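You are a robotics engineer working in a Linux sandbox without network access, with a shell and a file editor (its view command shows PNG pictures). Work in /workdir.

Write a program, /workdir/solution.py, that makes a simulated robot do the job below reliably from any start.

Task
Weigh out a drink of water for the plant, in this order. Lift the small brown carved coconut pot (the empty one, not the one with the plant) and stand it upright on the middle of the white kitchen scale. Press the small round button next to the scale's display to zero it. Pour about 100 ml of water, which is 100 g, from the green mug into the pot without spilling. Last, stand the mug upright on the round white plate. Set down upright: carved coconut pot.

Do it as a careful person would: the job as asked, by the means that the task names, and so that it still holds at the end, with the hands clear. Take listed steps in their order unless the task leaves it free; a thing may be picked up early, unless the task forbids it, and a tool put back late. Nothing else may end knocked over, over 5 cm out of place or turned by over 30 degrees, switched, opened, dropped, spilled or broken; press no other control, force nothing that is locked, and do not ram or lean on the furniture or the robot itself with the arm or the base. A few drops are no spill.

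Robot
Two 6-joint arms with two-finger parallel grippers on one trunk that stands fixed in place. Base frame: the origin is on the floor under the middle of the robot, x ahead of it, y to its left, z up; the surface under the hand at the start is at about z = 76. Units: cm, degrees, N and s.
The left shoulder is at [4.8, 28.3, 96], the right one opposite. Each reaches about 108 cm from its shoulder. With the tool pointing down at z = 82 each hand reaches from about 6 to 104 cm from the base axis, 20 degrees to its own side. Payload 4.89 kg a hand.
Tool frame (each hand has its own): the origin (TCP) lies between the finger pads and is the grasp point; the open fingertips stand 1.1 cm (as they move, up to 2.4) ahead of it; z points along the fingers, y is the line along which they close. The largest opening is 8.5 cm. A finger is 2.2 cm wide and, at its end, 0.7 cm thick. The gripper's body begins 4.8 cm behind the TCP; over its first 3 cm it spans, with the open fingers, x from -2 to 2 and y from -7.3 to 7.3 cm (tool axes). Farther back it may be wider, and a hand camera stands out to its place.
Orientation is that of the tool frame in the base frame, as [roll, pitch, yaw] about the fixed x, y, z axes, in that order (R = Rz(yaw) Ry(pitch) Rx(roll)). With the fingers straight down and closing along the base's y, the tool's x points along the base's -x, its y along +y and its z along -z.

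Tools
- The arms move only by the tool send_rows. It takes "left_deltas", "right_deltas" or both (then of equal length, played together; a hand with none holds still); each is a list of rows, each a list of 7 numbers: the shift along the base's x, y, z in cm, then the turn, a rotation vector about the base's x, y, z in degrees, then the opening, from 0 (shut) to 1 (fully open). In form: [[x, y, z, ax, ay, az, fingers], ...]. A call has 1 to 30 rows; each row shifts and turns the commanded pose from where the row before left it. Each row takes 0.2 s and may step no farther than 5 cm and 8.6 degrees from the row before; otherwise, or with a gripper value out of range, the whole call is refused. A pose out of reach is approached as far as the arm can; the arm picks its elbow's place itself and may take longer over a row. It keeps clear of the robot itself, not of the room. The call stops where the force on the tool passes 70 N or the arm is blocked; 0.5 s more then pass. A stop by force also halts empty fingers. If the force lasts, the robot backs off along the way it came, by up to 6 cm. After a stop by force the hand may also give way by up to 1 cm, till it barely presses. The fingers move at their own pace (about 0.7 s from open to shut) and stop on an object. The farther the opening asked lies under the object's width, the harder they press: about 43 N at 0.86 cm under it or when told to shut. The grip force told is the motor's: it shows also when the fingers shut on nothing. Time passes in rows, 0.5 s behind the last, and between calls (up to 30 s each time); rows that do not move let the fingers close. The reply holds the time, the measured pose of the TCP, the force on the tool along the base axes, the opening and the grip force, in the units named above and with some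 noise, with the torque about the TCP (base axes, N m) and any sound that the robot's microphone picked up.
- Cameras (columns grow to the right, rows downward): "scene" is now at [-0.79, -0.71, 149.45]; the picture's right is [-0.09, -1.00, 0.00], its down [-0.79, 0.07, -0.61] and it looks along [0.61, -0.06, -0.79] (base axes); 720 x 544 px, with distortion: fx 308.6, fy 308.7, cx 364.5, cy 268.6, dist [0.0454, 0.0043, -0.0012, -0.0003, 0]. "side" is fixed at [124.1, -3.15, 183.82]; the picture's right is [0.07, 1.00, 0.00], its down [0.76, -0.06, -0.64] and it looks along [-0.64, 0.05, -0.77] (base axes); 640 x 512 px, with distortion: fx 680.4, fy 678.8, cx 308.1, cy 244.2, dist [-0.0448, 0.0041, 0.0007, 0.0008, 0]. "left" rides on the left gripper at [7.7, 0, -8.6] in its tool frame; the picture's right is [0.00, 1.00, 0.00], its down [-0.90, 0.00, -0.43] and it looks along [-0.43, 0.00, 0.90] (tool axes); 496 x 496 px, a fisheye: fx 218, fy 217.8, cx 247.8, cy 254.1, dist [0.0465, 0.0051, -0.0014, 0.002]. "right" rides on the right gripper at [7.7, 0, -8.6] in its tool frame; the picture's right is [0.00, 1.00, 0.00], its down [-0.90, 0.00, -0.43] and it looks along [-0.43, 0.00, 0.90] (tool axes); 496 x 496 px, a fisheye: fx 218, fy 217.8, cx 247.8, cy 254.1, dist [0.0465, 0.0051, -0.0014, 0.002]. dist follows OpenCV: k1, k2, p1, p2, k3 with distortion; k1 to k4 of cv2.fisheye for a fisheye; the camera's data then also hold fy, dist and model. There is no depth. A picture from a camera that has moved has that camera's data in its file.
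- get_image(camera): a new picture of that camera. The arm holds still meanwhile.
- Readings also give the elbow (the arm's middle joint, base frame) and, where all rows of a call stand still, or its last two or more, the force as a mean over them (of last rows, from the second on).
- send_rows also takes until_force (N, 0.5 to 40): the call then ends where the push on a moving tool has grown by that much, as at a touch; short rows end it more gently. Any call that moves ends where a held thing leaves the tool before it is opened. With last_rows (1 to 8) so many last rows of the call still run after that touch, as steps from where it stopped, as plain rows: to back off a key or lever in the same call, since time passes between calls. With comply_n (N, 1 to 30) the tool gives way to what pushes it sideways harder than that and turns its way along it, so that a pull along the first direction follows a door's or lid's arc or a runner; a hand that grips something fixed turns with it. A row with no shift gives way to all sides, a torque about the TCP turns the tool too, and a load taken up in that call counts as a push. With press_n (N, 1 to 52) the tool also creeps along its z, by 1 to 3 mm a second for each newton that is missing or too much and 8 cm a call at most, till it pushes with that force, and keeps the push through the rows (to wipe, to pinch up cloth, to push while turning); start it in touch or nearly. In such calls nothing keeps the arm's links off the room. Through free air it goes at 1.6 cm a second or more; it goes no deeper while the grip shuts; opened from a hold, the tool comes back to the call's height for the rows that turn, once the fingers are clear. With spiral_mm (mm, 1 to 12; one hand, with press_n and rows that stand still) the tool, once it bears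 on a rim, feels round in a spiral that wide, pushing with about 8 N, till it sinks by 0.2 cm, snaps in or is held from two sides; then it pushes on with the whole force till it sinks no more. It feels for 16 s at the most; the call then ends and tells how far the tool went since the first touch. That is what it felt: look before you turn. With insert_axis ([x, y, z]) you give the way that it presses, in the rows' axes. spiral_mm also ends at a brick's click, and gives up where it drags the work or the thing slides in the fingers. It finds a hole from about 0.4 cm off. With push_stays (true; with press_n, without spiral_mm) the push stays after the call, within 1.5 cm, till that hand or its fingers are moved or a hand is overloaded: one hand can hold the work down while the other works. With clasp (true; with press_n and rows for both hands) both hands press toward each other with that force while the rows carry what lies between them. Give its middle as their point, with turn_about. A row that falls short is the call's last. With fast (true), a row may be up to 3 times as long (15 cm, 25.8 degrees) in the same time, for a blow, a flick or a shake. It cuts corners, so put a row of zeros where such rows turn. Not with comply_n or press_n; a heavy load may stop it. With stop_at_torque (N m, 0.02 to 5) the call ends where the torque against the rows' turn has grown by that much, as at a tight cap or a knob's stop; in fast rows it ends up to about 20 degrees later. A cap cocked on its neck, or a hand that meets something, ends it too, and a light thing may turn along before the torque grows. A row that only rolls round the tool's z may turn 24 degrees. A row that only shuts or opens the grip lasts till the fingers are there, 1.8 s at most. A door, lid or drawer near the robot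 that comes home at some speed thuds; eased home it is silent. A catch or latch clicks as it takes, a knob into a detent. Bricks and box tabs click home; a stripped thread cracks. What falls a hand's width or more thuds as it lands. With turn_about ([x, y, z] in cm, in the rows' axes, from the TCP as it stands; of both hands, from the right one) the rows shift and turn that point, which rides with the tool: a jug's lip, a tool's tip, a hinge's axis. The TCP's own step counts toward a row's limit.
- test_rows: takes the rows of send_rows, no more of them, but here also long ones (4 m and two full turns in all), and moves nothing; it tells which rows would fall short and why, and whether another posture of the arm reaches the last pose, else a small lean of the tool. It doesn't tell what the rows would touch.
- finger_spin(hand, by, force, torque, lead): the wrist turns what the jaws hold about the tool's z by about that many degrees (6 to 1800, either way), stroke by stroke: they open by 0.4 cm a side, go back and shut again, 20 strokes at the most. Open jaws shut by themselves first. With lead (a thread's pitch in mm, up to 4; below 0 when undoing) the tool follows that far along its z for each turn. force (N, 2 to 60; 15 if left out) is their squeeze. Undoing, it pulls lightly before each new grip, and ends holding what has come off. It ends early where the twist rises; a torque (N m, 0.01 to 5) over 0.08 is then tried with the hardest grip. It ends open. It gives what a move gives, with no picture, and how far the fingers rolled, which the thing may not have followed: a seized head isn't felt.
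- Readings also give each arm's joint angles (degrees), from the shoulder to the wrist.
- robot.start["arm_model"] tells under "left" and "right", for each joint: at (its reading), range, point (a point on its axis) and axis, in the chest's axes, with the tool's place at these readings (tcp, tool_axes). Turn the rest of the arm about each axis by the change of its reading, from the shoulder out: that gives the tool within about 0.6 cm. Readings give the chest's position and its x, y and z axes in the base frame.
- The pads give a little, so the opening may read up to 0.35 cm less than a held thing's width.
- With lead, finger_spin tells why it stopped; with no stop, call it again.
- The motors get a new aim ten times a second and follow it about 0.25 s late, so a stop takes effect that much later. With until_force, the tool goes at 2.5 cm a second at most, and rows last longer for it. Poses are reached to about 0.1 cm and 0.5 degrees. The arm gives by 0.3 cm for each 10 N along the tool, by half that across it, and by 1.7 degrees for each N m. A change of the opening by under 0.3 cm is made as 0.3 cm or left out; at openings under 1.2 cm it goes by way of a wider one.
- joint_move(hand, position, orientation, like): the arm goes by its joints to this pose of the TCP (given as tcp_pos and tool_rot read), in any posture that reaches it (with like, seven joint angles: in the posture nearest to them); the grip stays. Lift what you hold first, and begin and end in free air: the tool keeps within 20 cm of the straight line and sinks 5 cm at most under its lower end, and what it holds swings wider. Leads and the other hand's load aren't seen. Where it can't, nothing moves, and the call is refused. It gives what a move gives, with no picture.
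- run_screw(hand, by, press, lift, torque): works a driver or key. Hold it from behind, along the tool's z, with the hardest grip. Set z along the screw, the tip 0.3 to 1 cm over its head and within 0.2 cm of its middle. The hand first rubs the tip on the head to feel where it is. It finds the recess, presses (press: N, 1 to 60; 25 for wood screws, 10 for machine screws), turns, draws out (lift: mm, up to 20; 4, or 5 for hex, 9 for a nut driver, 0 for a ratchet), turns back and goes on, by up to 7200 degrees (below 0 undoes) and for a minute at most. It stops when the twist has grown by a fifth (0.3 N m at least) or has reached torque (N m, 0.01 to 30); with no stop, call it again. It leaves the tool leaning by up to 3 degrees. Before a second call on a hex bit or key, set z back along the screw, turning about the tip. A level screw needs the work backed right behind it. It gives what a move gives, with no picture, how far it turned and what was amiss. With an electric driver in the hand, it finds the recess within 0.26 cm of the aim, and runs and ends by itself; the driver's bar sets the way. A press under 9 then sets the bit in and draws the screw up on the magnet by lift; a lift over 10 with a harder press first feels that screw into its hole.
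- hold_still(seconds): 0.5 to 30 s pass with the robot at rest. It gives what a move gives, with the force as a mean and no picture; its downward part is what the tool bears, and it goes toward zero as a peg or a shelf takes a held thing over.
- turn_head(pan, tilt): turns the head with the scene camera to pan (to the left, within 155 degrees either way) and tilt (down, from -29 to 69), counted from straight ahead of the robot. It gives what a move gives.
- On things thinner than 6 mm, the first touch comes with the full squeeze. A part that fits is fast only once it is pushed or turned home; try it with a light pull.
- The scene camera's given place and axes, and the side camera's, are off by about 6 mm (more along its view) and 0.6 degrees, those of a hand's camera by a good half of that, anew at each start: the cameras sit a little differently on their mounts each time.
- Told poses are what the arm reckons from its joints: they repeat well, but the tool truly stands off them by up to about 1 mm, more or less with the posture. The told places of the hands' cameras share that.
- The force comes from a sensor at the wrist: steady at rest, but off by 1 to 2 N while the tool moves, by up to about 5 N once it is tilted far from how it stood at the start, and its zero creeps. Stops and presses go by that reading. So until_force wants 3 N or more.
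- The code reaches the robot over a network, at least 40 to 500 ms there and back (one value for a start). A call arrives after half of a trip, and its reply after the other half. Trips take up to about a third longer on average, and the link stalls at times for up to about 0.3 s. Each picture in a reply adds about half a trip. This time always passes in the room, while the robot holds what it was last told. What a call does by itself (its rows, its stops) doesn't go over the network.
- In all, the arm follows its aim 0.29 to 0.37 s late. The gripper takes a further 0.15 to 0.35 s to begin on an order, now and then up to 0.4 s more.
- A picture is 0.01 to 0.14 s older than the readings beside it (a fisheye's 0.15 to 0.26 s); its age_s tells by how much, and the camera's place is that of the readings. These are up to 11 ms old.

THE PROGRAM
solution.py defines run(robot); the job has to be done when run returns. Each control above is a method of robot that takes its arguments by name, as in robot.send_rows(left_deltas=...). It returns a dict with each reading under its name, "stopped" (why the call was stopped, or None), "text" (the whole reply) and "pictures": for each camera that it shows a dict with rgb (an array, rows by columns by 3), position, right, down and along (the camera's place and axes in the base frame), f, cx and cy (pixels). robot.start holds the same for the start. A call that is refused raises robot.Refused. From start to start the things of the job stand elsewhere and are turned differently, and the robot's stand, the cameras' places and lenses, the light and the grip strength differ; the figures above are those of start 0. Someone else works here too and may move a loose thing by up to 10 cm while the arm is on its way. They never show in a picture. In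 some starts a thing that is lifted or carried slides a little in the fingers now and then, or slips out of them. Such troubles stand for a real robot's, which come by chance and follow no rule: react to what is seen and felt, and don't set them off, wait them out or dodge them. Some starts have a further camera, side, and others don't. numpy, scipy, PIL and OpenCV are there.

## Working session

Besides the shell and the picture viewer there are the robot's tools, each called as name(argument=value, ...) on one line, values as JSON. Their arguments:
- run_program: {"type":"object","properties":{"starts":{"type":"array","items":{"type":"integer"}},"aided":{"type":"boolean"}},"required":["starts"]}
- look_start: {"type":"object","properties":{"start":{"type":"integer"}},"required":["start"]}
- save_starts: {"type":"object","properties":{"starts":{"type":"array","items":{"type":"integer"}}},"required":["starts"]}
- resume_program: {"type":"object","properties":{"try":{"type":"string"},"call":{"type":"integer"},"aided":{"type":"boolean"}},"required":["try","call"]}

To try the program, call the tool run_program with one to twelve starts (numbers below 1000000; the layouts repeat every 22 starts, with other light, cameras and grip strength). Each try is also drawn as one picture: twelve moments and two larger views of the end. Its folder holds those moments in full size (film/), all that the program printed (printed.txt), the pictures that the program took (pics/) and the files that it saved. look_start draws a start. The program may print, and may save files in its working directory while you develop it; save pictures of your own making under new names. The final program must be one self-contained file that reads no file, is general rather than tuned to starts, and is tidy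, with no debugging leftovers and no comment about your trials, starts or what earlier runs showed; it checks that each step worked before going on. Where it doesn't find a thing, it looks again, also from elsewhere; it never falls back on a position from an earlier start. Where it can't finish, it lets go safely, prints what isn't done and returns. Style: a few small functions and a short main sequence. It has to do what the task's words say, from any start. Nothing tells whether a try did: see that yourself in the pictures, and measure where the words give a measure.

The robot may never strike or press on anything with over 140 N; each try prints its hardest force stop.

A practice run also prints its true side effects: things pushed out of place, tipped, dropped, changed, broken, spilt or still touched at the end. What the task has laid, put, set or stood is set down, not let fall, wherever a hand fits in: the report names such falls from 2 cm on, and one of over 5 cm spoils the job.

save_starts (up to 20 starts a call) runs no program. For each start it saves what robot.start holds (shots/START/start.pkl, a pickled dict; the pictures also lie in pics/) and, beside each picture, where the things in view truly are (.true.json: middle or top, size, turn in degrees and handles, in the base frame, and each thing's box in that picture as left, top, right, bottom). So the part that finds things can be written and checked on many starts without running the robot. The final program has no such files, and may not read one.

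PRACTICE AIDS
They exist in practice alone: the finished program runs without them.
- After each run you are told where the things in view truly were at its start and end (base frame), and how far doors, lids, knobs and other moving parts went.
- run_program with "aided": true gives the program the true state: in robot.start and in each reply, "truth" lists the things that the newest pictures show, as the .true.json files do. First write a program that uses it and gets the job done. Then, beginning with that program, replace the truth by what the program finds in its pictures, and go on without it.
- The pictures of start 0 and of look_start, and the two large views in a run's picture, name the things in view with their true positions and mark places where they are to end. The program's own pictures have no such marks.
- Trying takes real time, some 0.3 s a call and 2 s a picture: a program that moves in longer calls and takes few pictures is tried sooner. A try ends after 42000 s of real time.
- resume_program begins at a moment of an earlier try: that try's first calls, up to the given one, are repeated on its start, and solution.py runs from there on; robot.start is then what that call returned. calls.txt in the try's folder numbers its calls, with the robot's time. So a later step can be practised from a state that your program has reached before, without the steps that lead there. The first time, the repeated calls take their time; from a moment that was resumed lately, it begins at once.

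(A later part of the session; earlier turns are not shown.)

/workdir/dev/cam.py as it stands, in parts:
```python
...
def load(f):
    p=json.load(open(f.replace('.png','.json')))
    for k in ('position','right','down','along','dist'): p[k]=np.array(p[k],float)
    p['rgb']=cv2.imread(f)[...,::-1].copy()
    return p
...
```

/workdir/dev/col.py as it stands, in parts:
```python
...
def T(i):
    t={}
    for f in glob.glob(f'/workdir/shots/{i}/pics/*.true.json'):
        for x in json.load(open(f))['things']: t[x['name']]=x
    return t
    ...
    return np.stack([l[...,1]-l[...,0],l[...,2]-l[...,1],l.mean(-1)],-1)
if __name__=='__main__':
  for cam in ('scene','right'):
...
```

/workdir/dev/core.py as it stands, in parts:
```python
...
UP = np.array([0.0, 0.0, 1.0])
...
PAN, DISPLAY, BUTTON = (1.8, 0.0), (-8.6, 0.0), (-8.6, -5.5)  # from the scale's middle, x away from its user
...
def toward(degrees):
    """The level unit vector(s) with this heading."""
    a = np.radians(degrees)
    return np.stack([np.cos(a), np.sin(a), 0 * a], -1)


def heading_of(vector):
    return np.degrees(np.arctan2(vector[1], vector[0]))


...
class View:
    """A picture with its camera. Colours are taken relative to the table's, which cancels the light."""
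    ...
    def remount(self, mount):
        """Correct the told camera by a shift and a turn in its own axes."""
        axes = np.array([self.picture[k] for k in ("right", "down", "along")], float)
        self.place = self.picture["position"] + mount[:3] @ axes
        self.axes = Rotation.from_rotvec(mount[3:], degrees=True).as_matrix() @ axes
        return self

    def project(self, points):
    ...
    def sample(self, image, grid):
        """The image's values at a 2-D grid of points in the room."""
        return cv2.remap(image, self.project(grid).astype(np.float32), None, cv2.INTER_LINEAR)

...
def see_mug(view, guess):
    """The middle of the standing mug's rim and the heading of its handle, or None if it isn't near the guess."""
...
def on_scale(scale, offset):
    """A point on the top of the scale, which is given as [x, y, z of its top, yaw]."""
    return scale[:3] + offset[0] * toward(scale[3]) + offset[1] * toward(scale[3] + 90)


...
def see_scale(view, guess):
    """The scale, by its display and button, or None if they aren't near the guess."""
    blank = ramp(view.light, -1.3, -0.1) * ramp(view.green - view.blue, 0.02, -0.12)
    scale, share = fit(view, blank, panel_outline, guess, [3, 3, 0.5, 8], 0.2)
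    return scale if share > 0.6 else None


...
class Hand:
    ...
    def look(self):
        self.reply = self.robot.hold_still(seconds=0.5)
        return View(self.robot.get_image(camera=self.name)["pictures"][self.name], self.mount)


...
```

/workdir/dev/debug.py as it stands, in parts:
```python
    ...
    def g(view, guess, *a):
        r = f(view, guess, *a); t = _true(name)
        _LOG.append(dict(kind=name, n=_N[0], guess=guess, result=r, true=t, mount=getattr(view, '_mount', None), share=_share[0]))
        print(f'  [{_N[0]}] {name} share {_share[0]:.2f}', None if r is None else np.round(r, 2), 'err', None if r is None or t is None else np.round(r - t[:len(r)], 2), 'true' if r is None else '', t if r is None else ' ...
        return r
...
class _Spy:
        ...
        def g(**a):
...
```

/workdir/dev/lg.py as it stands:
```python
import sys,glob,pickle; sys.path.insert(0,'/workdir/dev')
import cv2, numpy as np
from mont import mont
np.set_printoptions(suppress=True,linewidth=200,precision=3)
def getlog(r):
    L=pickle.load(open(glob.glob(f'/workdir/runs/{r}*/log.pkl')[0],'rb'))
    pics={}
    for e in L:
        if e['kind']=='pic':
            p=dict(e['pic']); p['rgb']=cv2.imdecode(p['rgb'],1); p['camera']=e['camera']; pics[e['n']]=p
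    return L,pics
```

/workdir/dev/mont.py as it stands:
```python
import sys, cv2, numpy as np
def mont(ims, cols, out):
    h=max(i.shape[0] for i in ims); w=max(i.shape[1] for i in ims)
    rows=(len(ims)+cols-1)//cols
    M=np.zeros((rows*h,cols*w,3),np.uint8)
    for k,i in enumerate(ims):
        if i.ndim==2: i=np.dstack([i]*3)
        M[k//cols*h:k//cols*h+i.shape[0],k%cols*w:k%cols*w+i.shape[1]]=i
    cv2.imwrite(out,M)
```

```bash
cd /workdir/dev; cat > t_fill.py <<'E'
from lg import *
import core, pickle
from core import *
from col import T
ims=[]
for i in range(40):
    S=pickle.load(open(f'../shots/{i}/start.pkl','rb')); t=T(i)['mug']
    c=np.array(t['centre'])-1.5*toward(t['yaw']); c[2]=84.5
    best=None
    for cam in ('left','right'):
        p=S['pictures'][cam]; d=c-p['position']; ang=np.degrees(np.arctan2(np.hypot(*d[:2]),-d[2]))
        if best is None or abs(ang-30)<best[0]: best=(abs(ang-30),cam,ang)
    p=S['pictures'][best[1]]; v=View(p)
    m=see_mug(v,np.r_[c,0])
    if m is not None: c=m[:3]
    d=c-v.place; a=heading_of(d)
    u=np.arange(-4.2,4.2,0.04)
    G=c+(-u[:,None,None])*toward(a)+u[None,:,None]*toward(a-90)
    im=cv2.remap(p['rgb'][...,::-1].copy(),v.project(G).astype(np.float32),None,cv2.INTER_CUBIC)
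    dep=np.arange(0,7,0.05)
    G=c+3.42*toward(a+np.arange(-40,40,1.))[None]-dep[:,None,None]*UP
    li=v.sample(v.light-v.blue-v.green,G).mean(1); g=li[:-20]-li[20:]; k=15+g[15:90].argmax()
    for z in (2,3,4,5):
        q=c+3.42*toward(a)-z*UP; q=v.place+(q-v.place)*(c[2]-v.place[2])/(q[2]-v.place[2]); y=int((4.2-(q-c)@toward(a))/0.04); im[y,100:110]=(0,0,255) if z==3 else 255
    cv2.putText(im,f'{i} {dep[k+10]:.1f} {best[2]:.0f}',(2,14),0,.5,(0,255,255),1)
    print(i,round(dep[k+10],2),round(best[2]),m is not None,end=' | ')
    ims.append(im)
mont(ims,8,'m1.png')
E
python3 t_fill.py
```

```text
0 2.75 33 True | 1 2.9 32 True | 2 3.25 23 True | 3 3.15 34 True | 4 2.8 23 True | 5 3.15 19 True | 6 2.95 35 True | 7 3.35 25 True | 8 3.05 27 True | 9 2.65 34 True | 10 3.6 17 True | 11 2.9 28 True | 12 2.7 36 True | 13 3.2 27 True | 14 3.45 25 True | 15 3.2 32 False | 16 2.4 37 False | 17 3.0 23 True | 18 2.7 38 True | 19 2.95 27 True | 20 2.65 34 True | 21 3.25 35 False | 22 2.9 34 False | 23 3.4 29 True | 24 3.1 27 True | 25 3.05 32 True | 26 2.75 41 True | 27 4.2 16 True | 28 3.0 30 True | 29 3.3 25 True | 30 2.8 34 True | 31 3.2 30 True | 32 3.05 36 True | 33 3.25 25 True | 34 2.65 34 True | 35 2.85 29 True | 36 1.3 44 False | 37 3.3 30 True | 38 3.1 30 True | 39 3.0 33 True | 
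```

View /workdir/dev/m1.png

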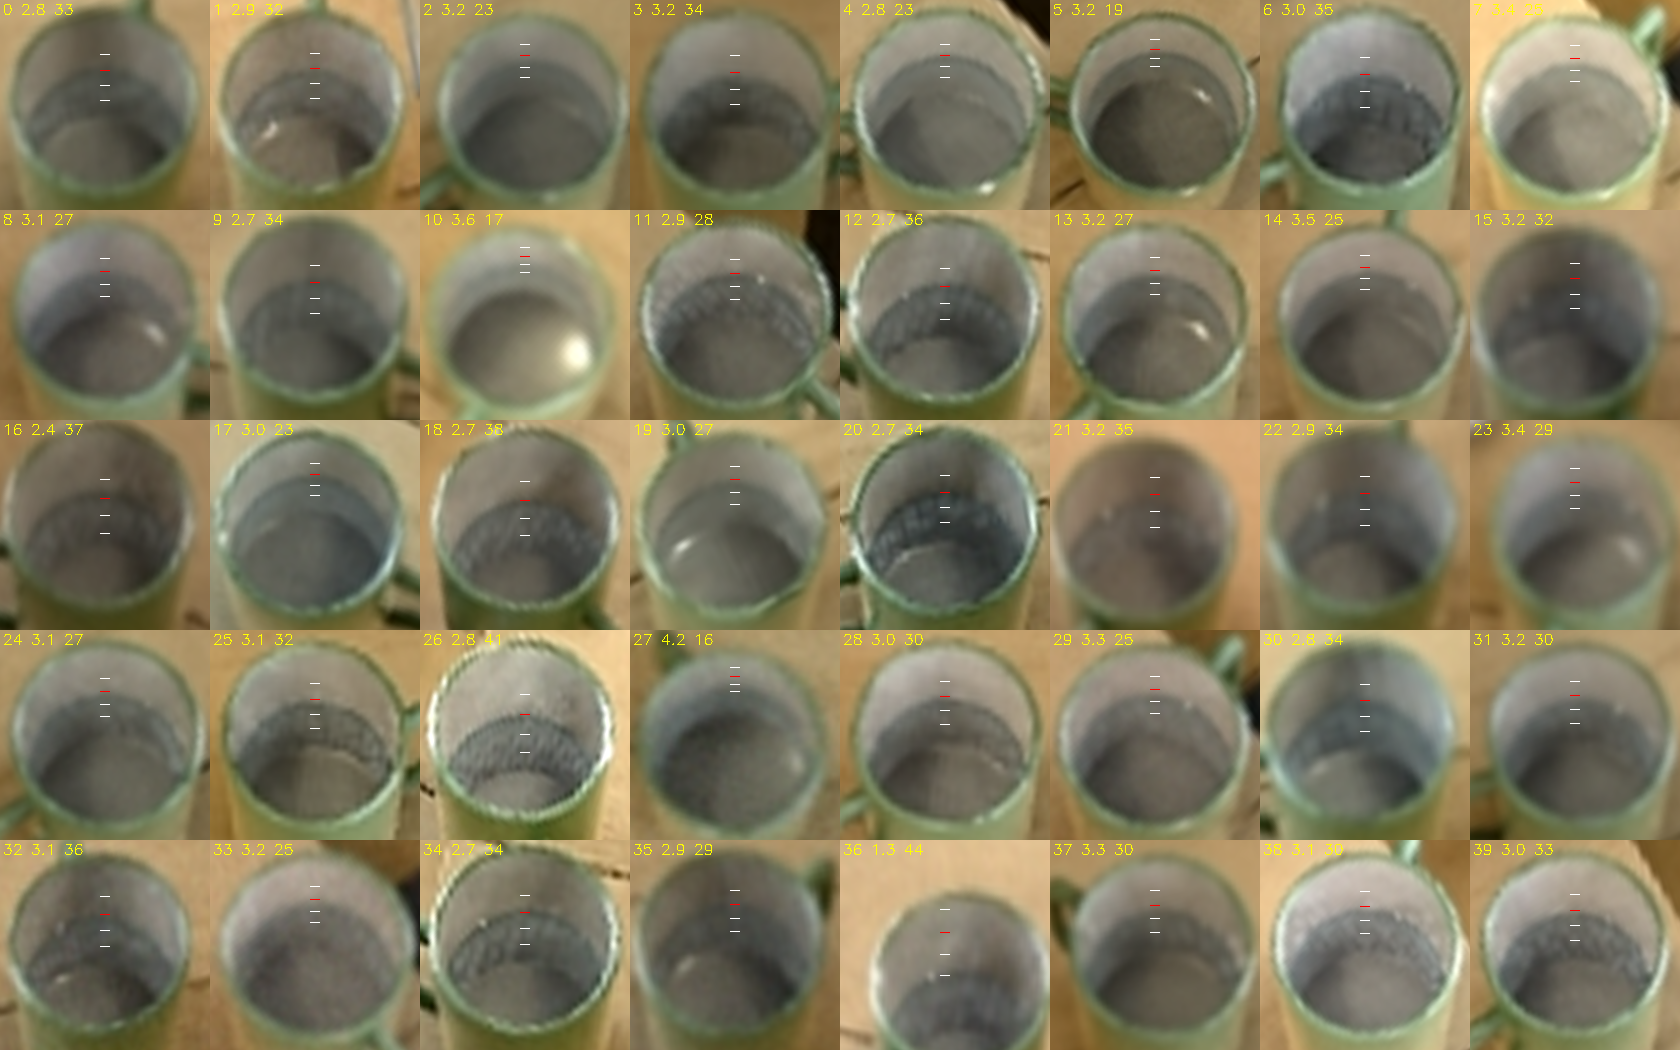

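```bash
cd /workdir/dev; cat > t_disp.py <<'E'
from lg import *
import core
from core import *
ims=[]; full=[]
for r in ['012_start1','012_start3','012_start4','012_start5','012_start6','012_start7']:
    L,P=getlog(r)
    sc=[e for e in L if e['kind']=='see_scale' and e['result'] is not None][-1]
    looks=[e for e in L if e['kind']=='look']
    n43=[e['n'] for e in looks if e['hand']=='right' and abs(e['pose'][3]-90)<2 and abs(e['pose'][4])<2][0]
    for k in (sc['n'],sc['n']+1,n43-2,n43-1,n43):
        v=View(P[k],sc['mount']); s=sc['result']
        uu,vv=np.meshgrid(np.arange(-4,4,0.025),np.arange(-2,2,0.025))
        G=on_scale(s,DISPLAY)-uu[...,None]*toward(s[3]+90)-vv[...,None]*toward(s[3])
        ims.append(cv2.remap(P[k]['rgb'][...,::-1].copy(),v.project(G).astype(np.float32),None,cv2.INTER_CUBIC))
        if r=='012_start5': full.append(cv2.resize(P[k]['rgb'][...,::-1],(320,320),interpolation=cv2.INTER_AREA))
mont(ims,5,'m1.png'); mont(full,5,'m2.png')
cv2.imwrite('m1.png',np.vstack([cv2.imread('m1.png'),cv2.imread('m2.png')]))
E
python3 t_disp.py
```

```text
(no output)
```

View /workdir/dev/m1.png

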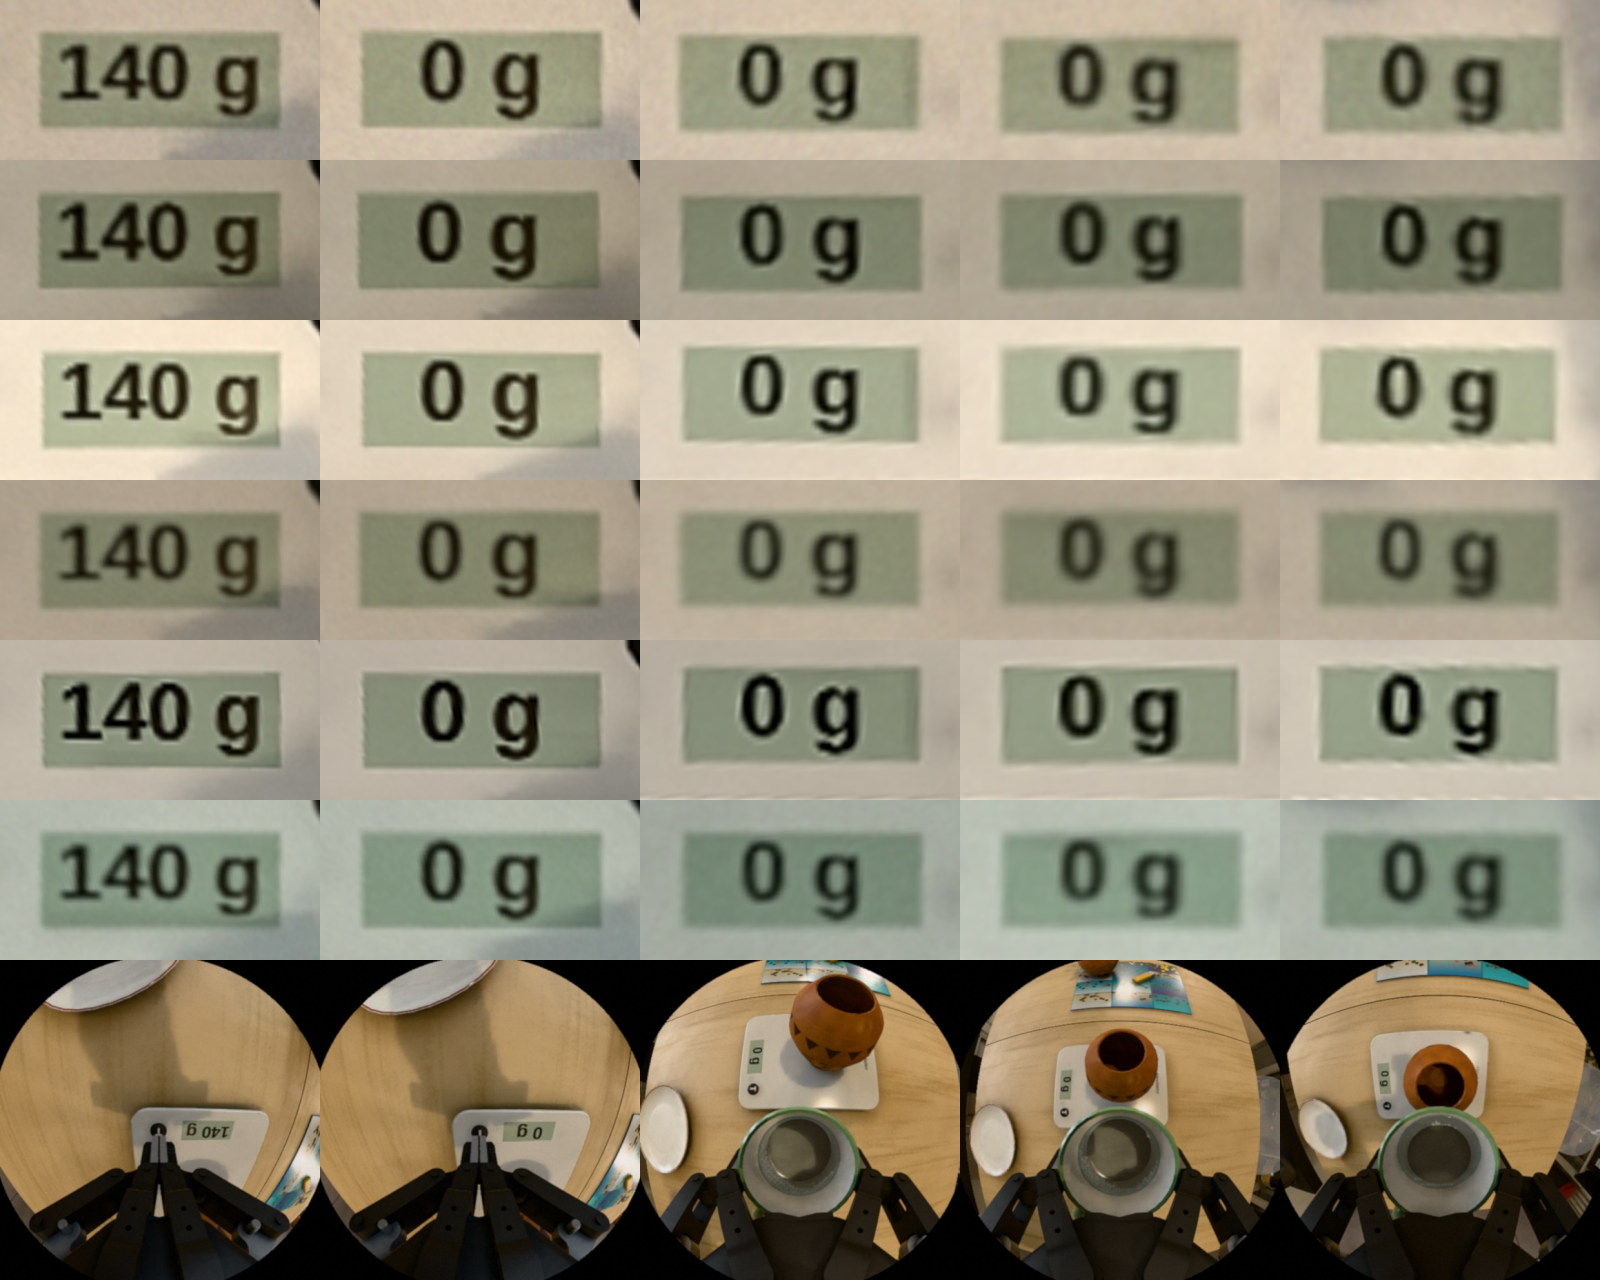

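```bash
cd /workdir/dev; ls ../runs/007_start0/pics | grep -v json | tr '\n' ' '; echo; for r in 006 008 009 010; do ls ../runs/${r}_start0/pics | grep -v json | tr '\n' ' '; echo; done; cat > t_disp2.py <<'E'
from lg import *
import core
from core import *
from cam import load
ims=[]; keep=[]
for r in ['006','007','008','009','010']:
  for f in sorted(glob.glob(f'../runs/{r}_start0/pics/*.png')):
    if '000_' in f or not ('left' in f or 'right' in f): continue
    p=load(f); 
    try:
        v=View(p); s=see_scale(v,np.array([65,-10,77.8,0.]))
    except Exception as e: s=None
    if s is None: continue
    uu,vv=np.meshgrid(np.arange(-3.2,3.2,0.025),np.arange(-1.4,1.4,0.025))
    G=on_scale(s,DISPLAY)-uu[...,None]*toward(s[3]+90)-vv[...,None]*toward(s[3])
    im=cv2.remap(p['rgb'][...,::-1].copy(),v.project(G).astype(np.float32),None,cv2.INTER_CUBIC)
    keep.append((f,s,im.copy()))
    cv2.putText(im,f'{len(ims)}',(2,10),0,.4,(0,0,255),1); ims.append(im)
mont(ims,7,'m1.png'); pickle.dump(keep,open('disp.pkl','wb'))
E
python3 t_disp2.py 2>&1 | tail -3
```

```text
049_right.png 050_right.png 054_right.png 056_right.png 059_right.png 061_right.png 063_right.png 069_right.png 075_right.png 077_left.png 078_side.png 080_right.png 081_left.png 083_right.png 084_left.png 087_right.png 088_left.png 090_right.png 091_left.png 093_right.png 094_left.png 097_right.png 098_left.png 100_right.png 101_left.png 103_right.png 104_left.png 107_right.png 108_left.png 110_right.png 111_left.png 113_right.png 114_left.png 117_right.png 118_left.png 120_right.png 121_left.png 123_right.png 124_left.png 126_right.png 128_left.png 130_right.png 131_left.png 133_right.png 134_left.png 136_right.png 137_left.png 138_side.png 141_right.png 142_left.png 147_right.png 148_left.png 149_side.png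 

050_right.png 051_right.png 056_right.png 074_right.png 075_left.png 077_left.png 079_left.png 082_left.png 084_left.png 086_left.png 088_left.png 091_left.png 093_left.png 095_left.png 097_left.png 100_left.png 103_left.png 
076_left.png 079_left.png 081_left.png 082_right.png 083_side.png 
077_left.png 079_left.png 081_left.png 082_right.png 084_side.png ls: cannot access '../runs/006_start0/pics': No such file or directory
```

View /workdir/dev/m1.png

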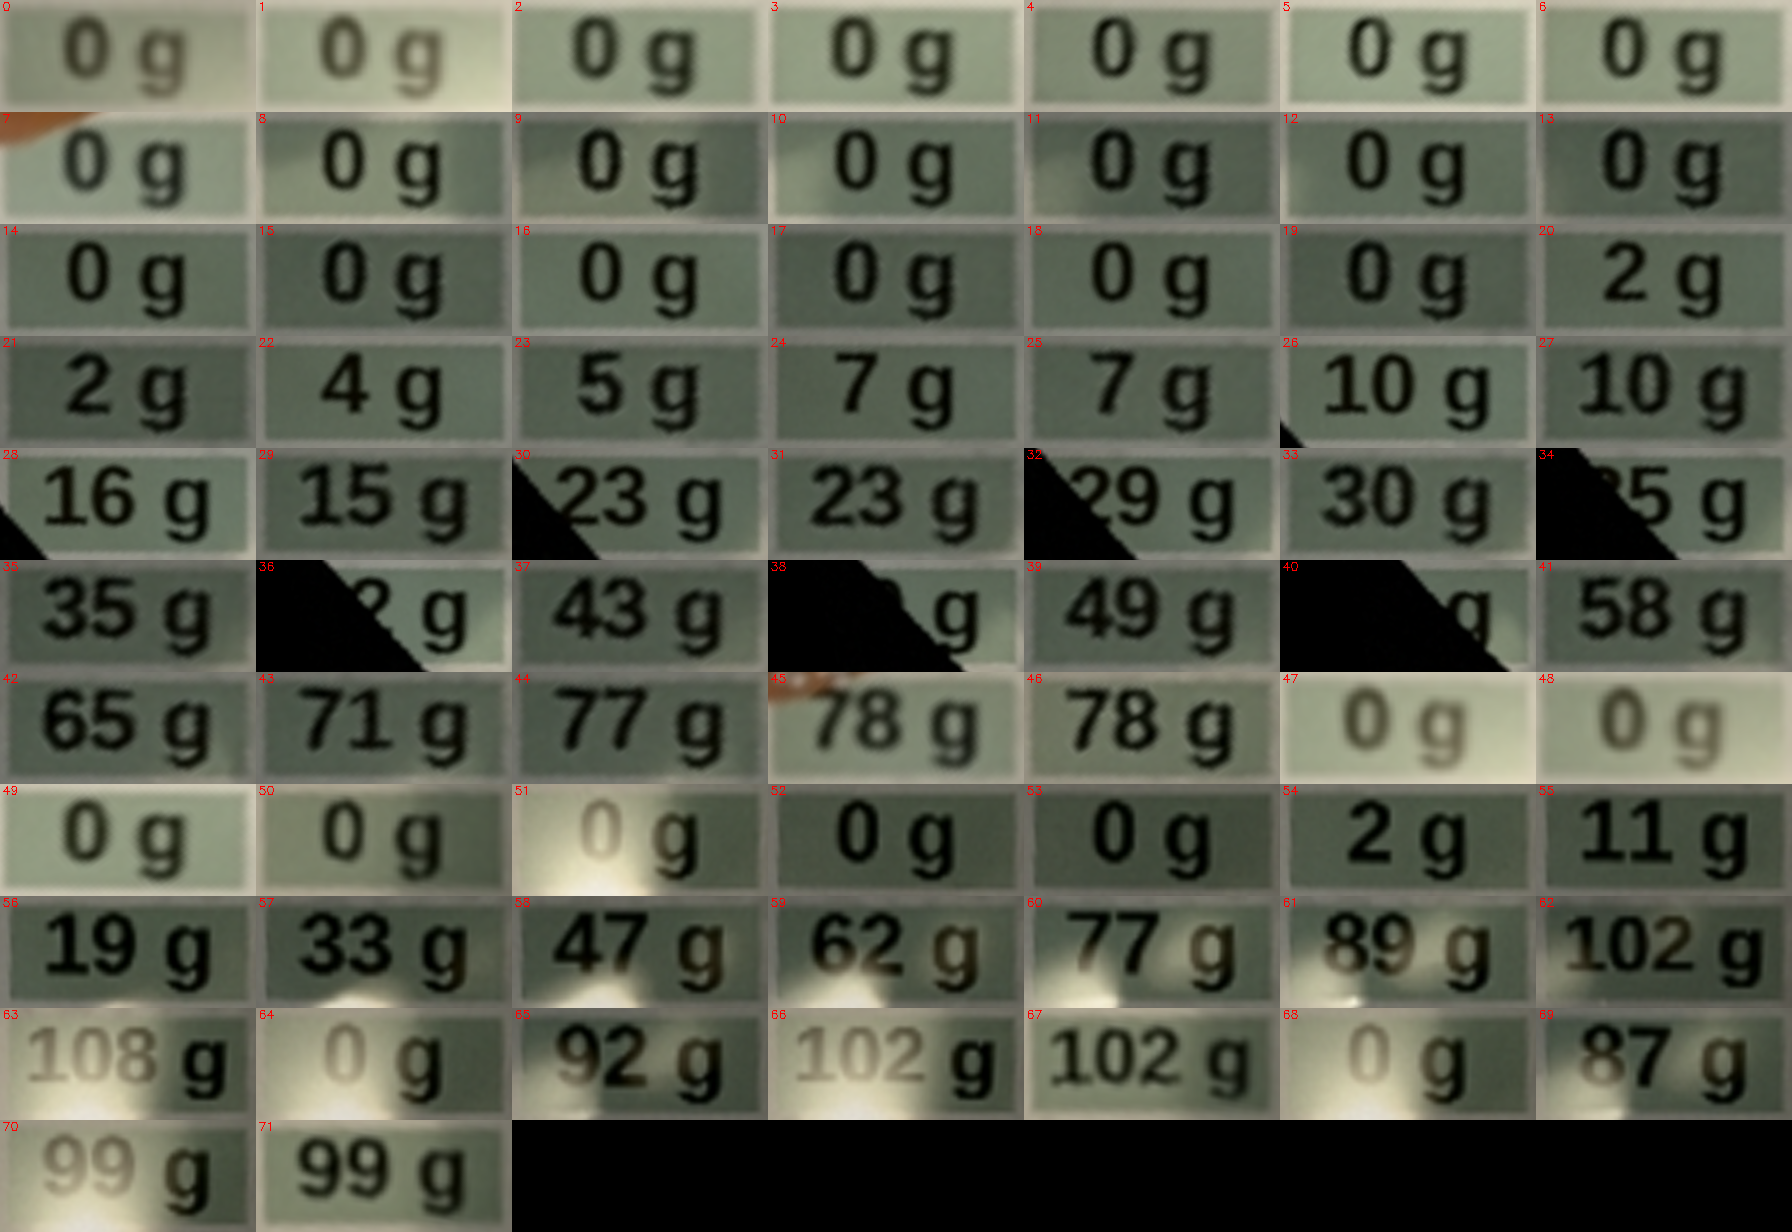

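```bash
cd /workdir/dev; cat > ocr_fit.py <<'E'
from lg import *
import core
from core import *
keep=pickle.load(open('disp.pkl','rb'))
vals=[0]*20+[2,2,4,5,7,7,10,10,16,15,None,23,None,30,None,35,None,43,None,49,None,58,65,71,77,None,78,0,0,0,0,0,0,0,2,11,19,33,47,62,77,89,102,108,0,92,102,102,0,87,99,99]
assert len(vals)==len(keep)
D=[(v,cv2.resize(k[2],None,fx=.5,fy=.5,interpolation=cv2.INTER_AREA)) for v,k in zip(vals,keep) if v is not None]
for r in ['012_start1','012_start3','012_start4','012_start5','012_start6','012_start7']:
    L,P=getlog(r)
    sc=[e for e in L if e['kind']=='see_scale' and e['result'] is not None][-1]
    n43=[e['n'] for e in L if e['kind']=='look' and e['hand']=='right' and abs(e['pose'][3]-90)<2 and abs(e['pose'][4])<2][0]
    for k,val in ((sc['n'],140),(n43-1,0)):
        v=View(P[k],sc['mount']); s=sc['result']
        uu,vv=np.meshgrid(np.arange(-3.2,3.19,0.05)+.0125,np.arange(-1.4,1.39,0.05)+.0125)
        G=on_scale(s,DISPLAY)-uu[...,None]*toward(s[3]+90)-vv[...,None]*toward(s[3])
        D.append((val,v.sample(P[k]['rgb'][...,::-1].copy(),G)))
pickle.dump(D,open('D.pkl','wb'))
S={'0':[(11,26),(7,24),(4,18),(4,10),(7,3),(11,2),(15,3),(18,10),(18,18),(15,24),(11,26)],
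'1':[(4,20),(12,26),(12,2),(4,2),(19,2)],
'2':[(4,20),(6,24),(11,26),(16,24),(17,20),(15,15),(6,7),(4,2),(19,2)],
'3':[(4,21),(7,25),(14,25),(17,21),(15,16),(10,14),(16,12),(18,8),(15,3),(7,3),(4,7)],
'4':[(16,1),(16,26),(14,26),(3,8),(20,8)],
'5':[(18,25),(6,25),(5,14),(12,17),(17,14),(18,9),(16,4),(11,2),(6,3),(4,6)],
'6':[(17,22),(14,26),(8,25),(4,17),(5,6),(11,2),(16,4),(18,9),(16,15),(10,16),(5,11)],
'7':[(3,25),(18,25),(11,13),(9,1)],
'8':[(11,14),(5,19),(6,24),(11,26),(16,24),(17,19),(5,11),(5,4),(11,2),(17,4),(18,11),(11,14)],
'9':[(5,6),(8,2),(14,3),(18,11),(17,22),(11,26),(6,24),(4,19),(6,13),(12,12),(17,17)],
'g':[(18,14),(14,19),(7,18),(4,11),(7,3),(14,3),(19,9),(19,20),(19,-1),(16,-6),(9,-6),(6,-4)],' ':[]}
Pm=dict(s1=1.0,s3=0.92,b1=7.0,b3=6.0,th=5,blur=1.6,x=0.0)
def even(im):
    im=im-cv2.GaussianBlur(im,(0,0),6)
    return im/np.sqrt(cv2.GaussianBlur(im*im,(0,0),14)+0.1*np.mean(im*im))
def render(val):
    t=f'{val} g'; s,b=(Pm['s1'],Pm['b1']) if val<100 else (Pm['s3'],Pm['b3'])
    im=np.zeros((4*44,4*114),np.uint8); x=-(22.25*len(str(val))+11.1+24.4)/2
    for c in t:
        if c!=' ':
            p=np.array(S[c],float); q=np.c_[57+Pm['x']+s*(x+p[:,0]),22+b-s*p[:,1]]*4
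            cv2.polylines(im,[q.round().astype(np.int32)],False,255,int(round(4*Pm['th']*s)))
        x+=11.1 if c==' ' else 22.25
    return even(cv2.GaussianBlur(cv2.resize(np.float32(im),None,fx=.25,fy=.25,interpolation=cv2.INTER_AREA),(0,0),Pm['blur']))
def prep(im):
    g=-np.log(np.float32(im).mean(2)+8)
    return np.pad(even(g[6:-6,7:-7]),4)
X=[(v,prep(im)) for v,im in D]
def score(x,t): return cv2.matchTemplate(x,t,cv2.TM_CCOEFF_NORMED).max()
def total(c=None):
    sub=[(v,x) for v,x in X if c is None or c in f'{v} g']; T={v:render(v) for v in {v for v,_ in sub}}
    return np.mean([score(x,T[v]) for v,x in sub])
if __name__=='__main__':
    for it in range(3):
        for k,st in (('b1',.5),('b3',.5),('s1',.01),('s3',.01),('x',.5),('th',.25),('blur',.2)):
            best=total()
            for sg in (1,-1):
                while True:
                    Pm[k]+=sg*st; t=total()
                    if t>best: best=t
                    else: Pm[k]-=sg*st; break
        print(Pm,best,flush=True)
        if it==2: break
        for c in '0123456789g':
            best=total(c); p=[list(q) for q in S[c]]; S[c]=p
            for i in range(len(p)):
                for j in (0,1):
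                    for sg in (1,-1):
                        p[i][j]+=sg; t=total(c)
                        if t>best+2e-4: best=t; break
                        p[i][j]-=sg
    for c in S: print(repr(c),S[c])
    pickle.dump((S,Pm),open('S.pkl','wb'))
    T=[render(v) for v in range(200)]
    for v,x in X:
        sc=np.array([score(x,t) for t in T]); o=np.argsort(-sc)
        print(v,o[:2],sc[o[:2]].round(2),'' if o[0]==v else 'WRONG',end=' | ')
    mont([np.uint8(np.clip(128-50*cv2.resize(render(v),None,fx=2,fy=2),0,255)) for v in (10,23,45,67,89,140,108,0)],4,'m1.png')
E
time python3 ocr_fit.py
```

```text
{'s1': 1.09, 's3': 1.0, 'b1': 7.0, 'b3': 8.5, 'th': 5.0, 'blur': 1.4000000000000001, 'x': 0.5} 0.866666
{'s1': 1.09, 's3': 1.0, 'b1': 7.5, 'b3': 8.5, 'th': 5.0, 'blur': 1.2000000000000002, 'x': 0.5} 0.8859944
{'s1': 1.09, 's3': 1.0, 'b1': 7.5, 'b3': 8.5, 'th': 5.0, 'blur': 1.2000000000000002, 'x': 0.5} 0.890987
'0' [[11, 26], [7, 24], [4, 18], [4, 9], [7, 3], [11, 2], [15, 3], [18, 10], [18, 19], [15, 24], [11, 26]]
'1' [[4, 22], [12, 26], [12, 2], [5, 2], [19, 2]]
'2' [[5, 22], [7, 24], [11, 26], [16, 24], [18, 20], [15, 14], [7, 7], [4, 3], [19, 2]]
'3' [[5, 22], [9, 26], [14, 25], [18, 21], [15, 14], [10, 14], [15, 13], [19, 7], [16, 2], [6, 3], [4, 5]]
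'4' [[16, 3], [16, 25], [14, 25], [2, 8], [19, 8]]
'5' [[17, 26], [6, 26], [5, 15], [12, 16], [17, 14], [19, 8], [16, 4], [12, 2], [7, 3], [4, 5]]
'6' [[17, 23], [14, 26], [8, 24], [4, 17], [5, 6], [10, 2], [17, 4], [19, 10], [15, 15], [11, 15], [4, 12]]
'7' [[5, 27], [18, 25], [12, 13], [8, 3]]
'8' [[10, 14], [5, 19], [6, 24], [11, 27], [17, 24], [18, 18], [5, 11], [5, 5], [11, 2], [18, 5], [19, 10], [12, 15]]
'9' [[5, 5], [9, 2], [15, 3], [19, 11], [17, 22], [12, 27], [7, 24], [4, 19], [6, 13], [14, 11], [19, 16]]
'g' [[19, 16], [12, 19], [6, 18], [4, 10], [6, 3], [16, 2], [19, 8], [19, 18], [19, -2], [16, -5], [10, -6], [6, -5]]
' ' []
0 [0 6] [0.9  0.81]  | 0 [0 6] [0.9  0.81]  | 0 [0 9] [0.93 0.85]  | 0 [0 9] [0.93 0.85]  | 0 [0 6] [0.9  0.84]  | 0 [0 6] [0.9  0.83]  | 0 [0 9] [0.93 0.85]  | 0 [0 9] [0.92 0.84]  | 0 [0 9] [0.9  0.81]  | 0 [0 9] [0.9  0.83]  | 0 [0 9] [0.9  0.82]  | 0 [0 9] [0.9  0.84]  | 0 [0 9] [0.9  0.81]  | 0 [0 9] [0.91 0.84]  | 0 [0 9] [0.9  0.82]  | 0 [0 9] [0.91 0.83]  | 0 [0 9] [0.89 0.82]  | 0 [0 9] [0.91 0.84]  | 0 [0 9] [0.89 0.82]  | 0 [0 9] [0.9  0.84]  | 2 [2 3] [0.89 0.77]  | 2 [2 3] [0.9  0.79]  | 4 [4 0] [0.88 0.64]  | 5 [5 6] [0.91 0.82]  | 7 [7 2] [0.89 0.71]  | 7 [7 2] [0.91 0.72]  | 10 [10 19] [0.88 0.83]  | 10 [10 19] [0.9  0.85]  | 16 [16 18] [0.83 0.8 ]  | 15 [15 16] [0.91 0.86]  | 23 [23 28] [0.91 0.86]  | 30 [30 39] [0.91 0.86]  | 35 [35 36] [0.91 0.87]  | 43 [43 48] [0.9  0.84]  | 49 [49 40] [0.89 0.85]  | 58 [58 53] [0.89 0.87]  | 65 [65 85] [0.9  0.87]  | 71 [71 72] [0.9  0.78]  | 77 [77 72] [0.91 0.79]  | 78 [78 73] [0.87 0.84]  | 0 [0 6] [0.91 0.81]  | 0 [0 6] [0.9  0.81]  | 0 [0 9] [0.94 0.85]  | 0 [0 6] [0.91 0.82]  | 0 [0 9] [0.81 0.76]  | 0 [0 8] [0.88 0.81]  | 0 [0 9] [0.89 0.81]  | 2 [2 3] [0.89 0.78]  | 11 [11 21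] [0.9  0.78]  | 19 [19 10] [0.88 0.85]  | 33 [33 83] [0.88 0.83]  | 47 [47 42] [0.87 0.76]  | 62 [62 82] [0.84 0.8 ]  | 77 [77 27] [0.84 0.71]  | 89 [89 69] [0.79 0.75]  | 102 [102 162] [0.89 0.85]  | 108 [108 103] [0.86 0.85]  | 0 [0 9] [0.82 0.77]  | 92 [92 82] [0.82 0.78]  | 102 [102 192] [0.87 0.84]  | 102 [102 103] [0.91 0.87]  | 0 [0 9] [0.82 0.77]  | 87 [87 37] [0.79 0.76]  | 99 [99 90] [0.85 0.81]  | 99 [99 90] [0.88 0.84]  | 140 [140 149] [0.92 0.87]  | 0 [0 6] [0.87 0.79]  | 140 [140 149] [0.92 0.87]  | 0 [0 9] [0.93 0.85]  | 140 [140 149] [0.91 0.87]  | 0 [0 6] [0.92 0.85]  | 140 [140 149] [0.92 0.87]  | 0 [0 9] [0.91 0.83]  | 140 [140 149] [0.9  0.86]  | 0 [0 6] [0.93 0.85]  | 140 [140 149] [0.91 0.87]  | 0 [0 6] [0.92 0.83]  | 
real	0m32.492s
user	0m31.670s
sys	0m0.317s
```

View /workdir/dev/m1.png

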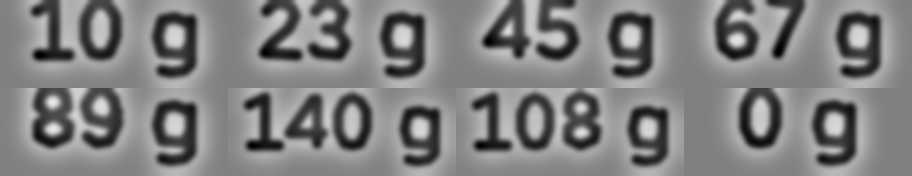

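```bash
cd /workdir/dev; cat > ocr_fit2.py <<'E'
from lg import *
D=pickle.load(open('D.pkl','rb')); S,Pm=pickle.load(open('S.pkl','rb'))
Pm.update(b1=8.,b3=7.5,blur=1.4)
def render(val,blur=None):
    t=f'{val} g'; s,b=(Pm['s1'],Pm['b1']) if val<100 else (Pm['s3'],Pm['b3'])
    im=np.zeros((4*50,4*118),np.uint8); x=-(22.25*len(str(val))+11.1+24.4)/2
    for c in t:
        if c!=' ':
            p=np.array(S[c],float); q=np.c_[59+Pm['x']+s*(x+p[:,0]),25+b-s*p[:,1]]*4
            cv2.polylines(im,[q.round().astype(np.int32)],False,255,int(round(4*Pm['th']*s)))
        x+=11.1 if c==' ' else 22.25
    return cv2.GaussianBlur(cv2.resize(np.float32(im),None,fx=.25,fy=.25,interpolation=cv2.INTER_AREA),(0,0),blur or Pm['blur'])
def prep(im,blur=0):
    g=np.float32(im).mean(2)
    if blur: g=cv2.GaussianBlur(g,(0,0),blur)+cv2.GaussianBlur(np.random.randn(*g.shape).astype(np.float32),(0,0),1.2)*8
    ink=cv2.morphologyEx(g,cv2.MORPH_BLACKHAT,np.ones((15,15),np.uint8))
    return ink/(cv2.blur(cv2.dilate(ink,np.ones((55,21),np.uint8)),(15,15))*0.8+0.2*ink.max())
X=[(v,prep(im)) for v,im in D]
def score(x,t): return cv2.matchTemplate(x,t,cv2.TM_CCOEFF_NORMED).max()
def total(c=None):
    sub=[(v,x) for v,x in X if c is None or c in f'{v} g']; T={v:render(v) for v in {v for v,_ in sub}}
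    return np.mean([score(x,T[v]) for v,x in sub])
if __name__=='__main__':
    for it in range(4):
        for k,st in (('b1',.5),('b3',.5),('s1',.01),('s3',.01),('x',.5),('th',.25),('blur',.2)):
            best=total()
            for sg in (1,-1):
                while True:
                    Pm[k]+=sg*st; t=total()
                    if t>best: best=t
                    else: Pm[k]-=sg*st; break
        print(Pm,best,flush=True)
        if it==3: break
        for c in '0123456789g':
            best=total(c); p=[list(q) for q in S[c]]; S[c]=p
            for i in range(len(p)):
                for j in (0,1):
                    for sg in (1,-1):
                        p[i][j]+=sg; t=total(c)
                        if t>best+2e-4: best=t; break
                        p[i][j]-=sg
    for c in S: print(repr(c),' '.join(f'{a},{b}' for a,b in S[c]))
    pickle.dump((S,Pm),open('S2.pkl','wb'))
    T=[[render(v,b) for b in (1.4,2.2,3.0)] for v in range(150)]
    for bl in (0,1.6,2.4):
      print('blur',bl)
      for v,im in D:
        if v==0 and np.random.rand()<.8: continue
        x=prep(im,bl)
        sc=np.array([max(score(x,t) for t in tt) for tt in T]); o=np.argsort(-sc)
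        print(v,o[1],sc[o[0]].round(2),(sc[o[0]]-sc[o[1]]).round(3),'' if o[0]==v else f'WRONG {o[0]}',end='|')
      print()
    mont([np.uint8(np.clip(255-cv2.resize(render(v),None,fx=2,fy=2),0,255)) for v in (10,23,45,67,89,140,108,0)]+[np.uint8(np.clip(255-255*cv2.resize(x,None,fx=2,fy=2),0,255)) for v,x in X[28:68]],8,'m1.png')
E
time python3 ocr_fit2.py
```

```text
{'s1': 1.09, 's3': 1.0, 'b1': 8.5, 'b3': 7.5, 'th': 5.0, 'blur': 1.2, 'x': 0.5} 0.93663037
{'s1': 1.09, 's3': 1.0, 'b1': 8.5, 'b3': 7.5, 'th': 5.0, 'blur': 1.2, 'x': 0.5} 0.9401912
{'s1': 1.09, 's3': 1.0, 'b1': 8.5, 'b3': 7.5, 'th': 5.0, 'blur': 1.2, 'x': 0.5} 0.9406219
{'s1': 1.09, 's3': 1.0, 'b1': 8.5, 'b3': 7.5, 'th': 5.0, 'blur': 1.2, 'x': 0.5} 0.9406411
'0' 11,26 7,24 4,18 4,9 7,3 11,2 15,3 18,10 18,19 15,24 11,26
'1' 5,22 12,26 12,2 5,2 19,2
'2' 5,22 7,24 11,26 16,24 18,20 15,14 7,8 4,3 19,2
'3' 4,22 9,26 14,25 18,21 15,14 10,14 15,13 19,7 15,2 6,3 4,5
'4' 16,2 16,25 13,25 2,8 20,8
'5' 17,25 6,26 5,15 12,16 17,14 19,7 17,4 12,2 7,3 4,5
'6' 17,23 14,26 7,24 4,16 5,6 10,2 17,4 19,11 15,15 11,15 4,12
'7' 4,26 19,25 12,14 8,2
'8' 9,14 5,19 5,24 11,26 17,24 18,18 5,11 5,5 11,2 18,5 19,9 14,15
'9' 5,4 9,2 15,3 19,10 17,22 12,26 6,24 4,19 5,13 14,12 19,16
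'g' 19,16 12,19 6,18 4,10 6,3 16,2 19,8 19,19 19,-2 17,-5 11,-7 6,-5
' ' 
blur 0
0 9 0.96 0.04 |0 6 0.96 0.042 |0 9 0.95 0.039 |0 9 0.97 0.046 |0 9 0.96 0.042 |2 3 0.96 0.065 |2 3 0.96 0.066 |4 8 0.96 0.126 |5 6 0.96 0.041 |7 2 0.96 0.091 |7 2 0.96 0.089 |10 19 0.94 0.035 |10 19 0.96 0.035 |16 18 0.95 0.028 |15 16 0.96 0.033 |23 28 0.97 0.04 |30 39 0.97 0.031 |35 36 0.97 0.026 |43 49 0.97 0.038 |49 40 0.96 0.033 |58 56 0.95 0.017 |65 85 0.95 0.024 |71 72 0.96 0.076 |77 72 0.96 0.082 |78 76 0.96 0.02 |0 6 0.92 0.038 |2 3 0.96 0.064 |11 21 0.97 0.072 |19 10 0.96 0.028 |33 83 0.95 0.041 |47 42 0.91 0.089 |62 82 0.86 0.023 |77 72 0.88 0.079 |89 80 0.85 0.018 |102 103 0.93 0.037 |108 103 0.89 0.009 |92 82 0.85 0.025 |102 103 0.9 0.031 |102 103 0.95 0.034 |0 9 0.86 0.04 |87 37 0.82 0.012 |99 90 0.87 0.024 |99 90 0.95 0.03 |140 149 0.96 0.028 |140 149 0.96 0.03 |0 9 0.95 0.041 |140 149 0.95 0.028 |140 149 0.95 0.027 |0 9 0.93 0.031 |140 149 0.95 0.029 |140 149 0.96 0.029 |0 9 0.93 0.036 |
blur 1.6
0 6 0.84 0.037 |0 9 0.92 0.044 |0 9 0.92 0.042 |0 9 0.91 0.038 |2 3 0.92 0.064 |2 3 0.91 0.06 |4 6 0.93 0.128 |5 6 0.91 0.037 |7 2 0.91 0.08 |7 2 0.92 0.078 |10 19 0.93 0.031 |10 19 0.94 0.028 |16 18 0.95 0.028 |15 16 0.94 0.028 |23 29 0.95 0.04 |30 39 0.95 0.028 |35 36 0.94 0.025 |43 49 0.94 0.038 |49 40 0.95 0.03 |58 56 0.93 0.017 |65 66 0.93 0.026 |71 21 0.95 0.063 |77 72 0.94 0.068 |78 76 0.95 0.02 |0 6 0.84 0.034 |0 8 0.88 0.045 |2 3 0.93 0.063 |11 21 0.96 0.063 |19 10 0.95 0.028 |33 83 0.94 0.037 |47 42 0.9 0.086 |62 82 0.82 0.026 |77 72 0.87 0.072 |89 80 0.79 0.012 |102 103 0.92 0.035 |108 103 0.85 0.003 |0 9 0.78 0.046 |92 32 0.81 0.023 |102 103 0.85 0.025 |102 103 0.93 0.028 |87 37 0.79 0.008 |99 90 0.8 0.016 |99 90 0.92 0.023 |140 149 0.94 0.019 |140 149 0.94 0.023 |140 149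 0.94 0.021 |140 149 0.93 0.023 |140 149 0.96 0.022 |140 149 0.94 0.023 |0 9 0.88 0.037 |
blur 2.4
0 9 0.87 0.036 |0 9 0.88 0.039 |0 6 0.88 0.034 |2 3 0.86 0.059 |2 3 0.86 0.065 |4 6 0.84 0.113 |5 6 0.85 0.034 |7 2 0.86 0.062 |7 2 0.86 0.058 |10 16 0.91 0.027 |10 19 0.92 0.024 |16 10 0.9 0.029 |15 16 0.92 0.023 |23 33 0.92 0.037 |30 39 0.91 0.02 |35 36 0.91 0.025 |43 49 0.9 0.043 |49 40 0.91 0.032 |58 56 0.9 0.014 |65 66 0.89 0.024 |71 21 0.91 0.044 |77 72 0.9 0.047 |78 76 0.9 0.009 |0 6 0.81 0.034 |0 9 0.89 0.034 |2 3 0.87 0.057 |11 21 0.92 0.052 |19 10 0.92 0.02 |33 83 0.91 0.037 |47 42 0.83 0.069 |62 63 0.77 0.024 |77 72 0.84 0.062 |89 80 0.7 0.003 |102 103 0.9 0.031 |108 109 0.8 0.016 WRONG 103|92 32 0.76 0.019 |102 107 0.79 0.016 |102 103 0.92 0.028 |87 37 0.76 0.023 WRONG 77|99 89 0.75 0.015 |99 90 0.89 0.022 |140 149 0.92 0.019 |140 149 0.91 0.019 |140 149 0.91 0.016 |140 149 0.9 0.018 |0 9 0.84 0.03 |140 149 0.94 0.016 |140 149 0.92 0.02 |
real	1m3.588s
user	1m3.129s
sys	0m0.205s
```

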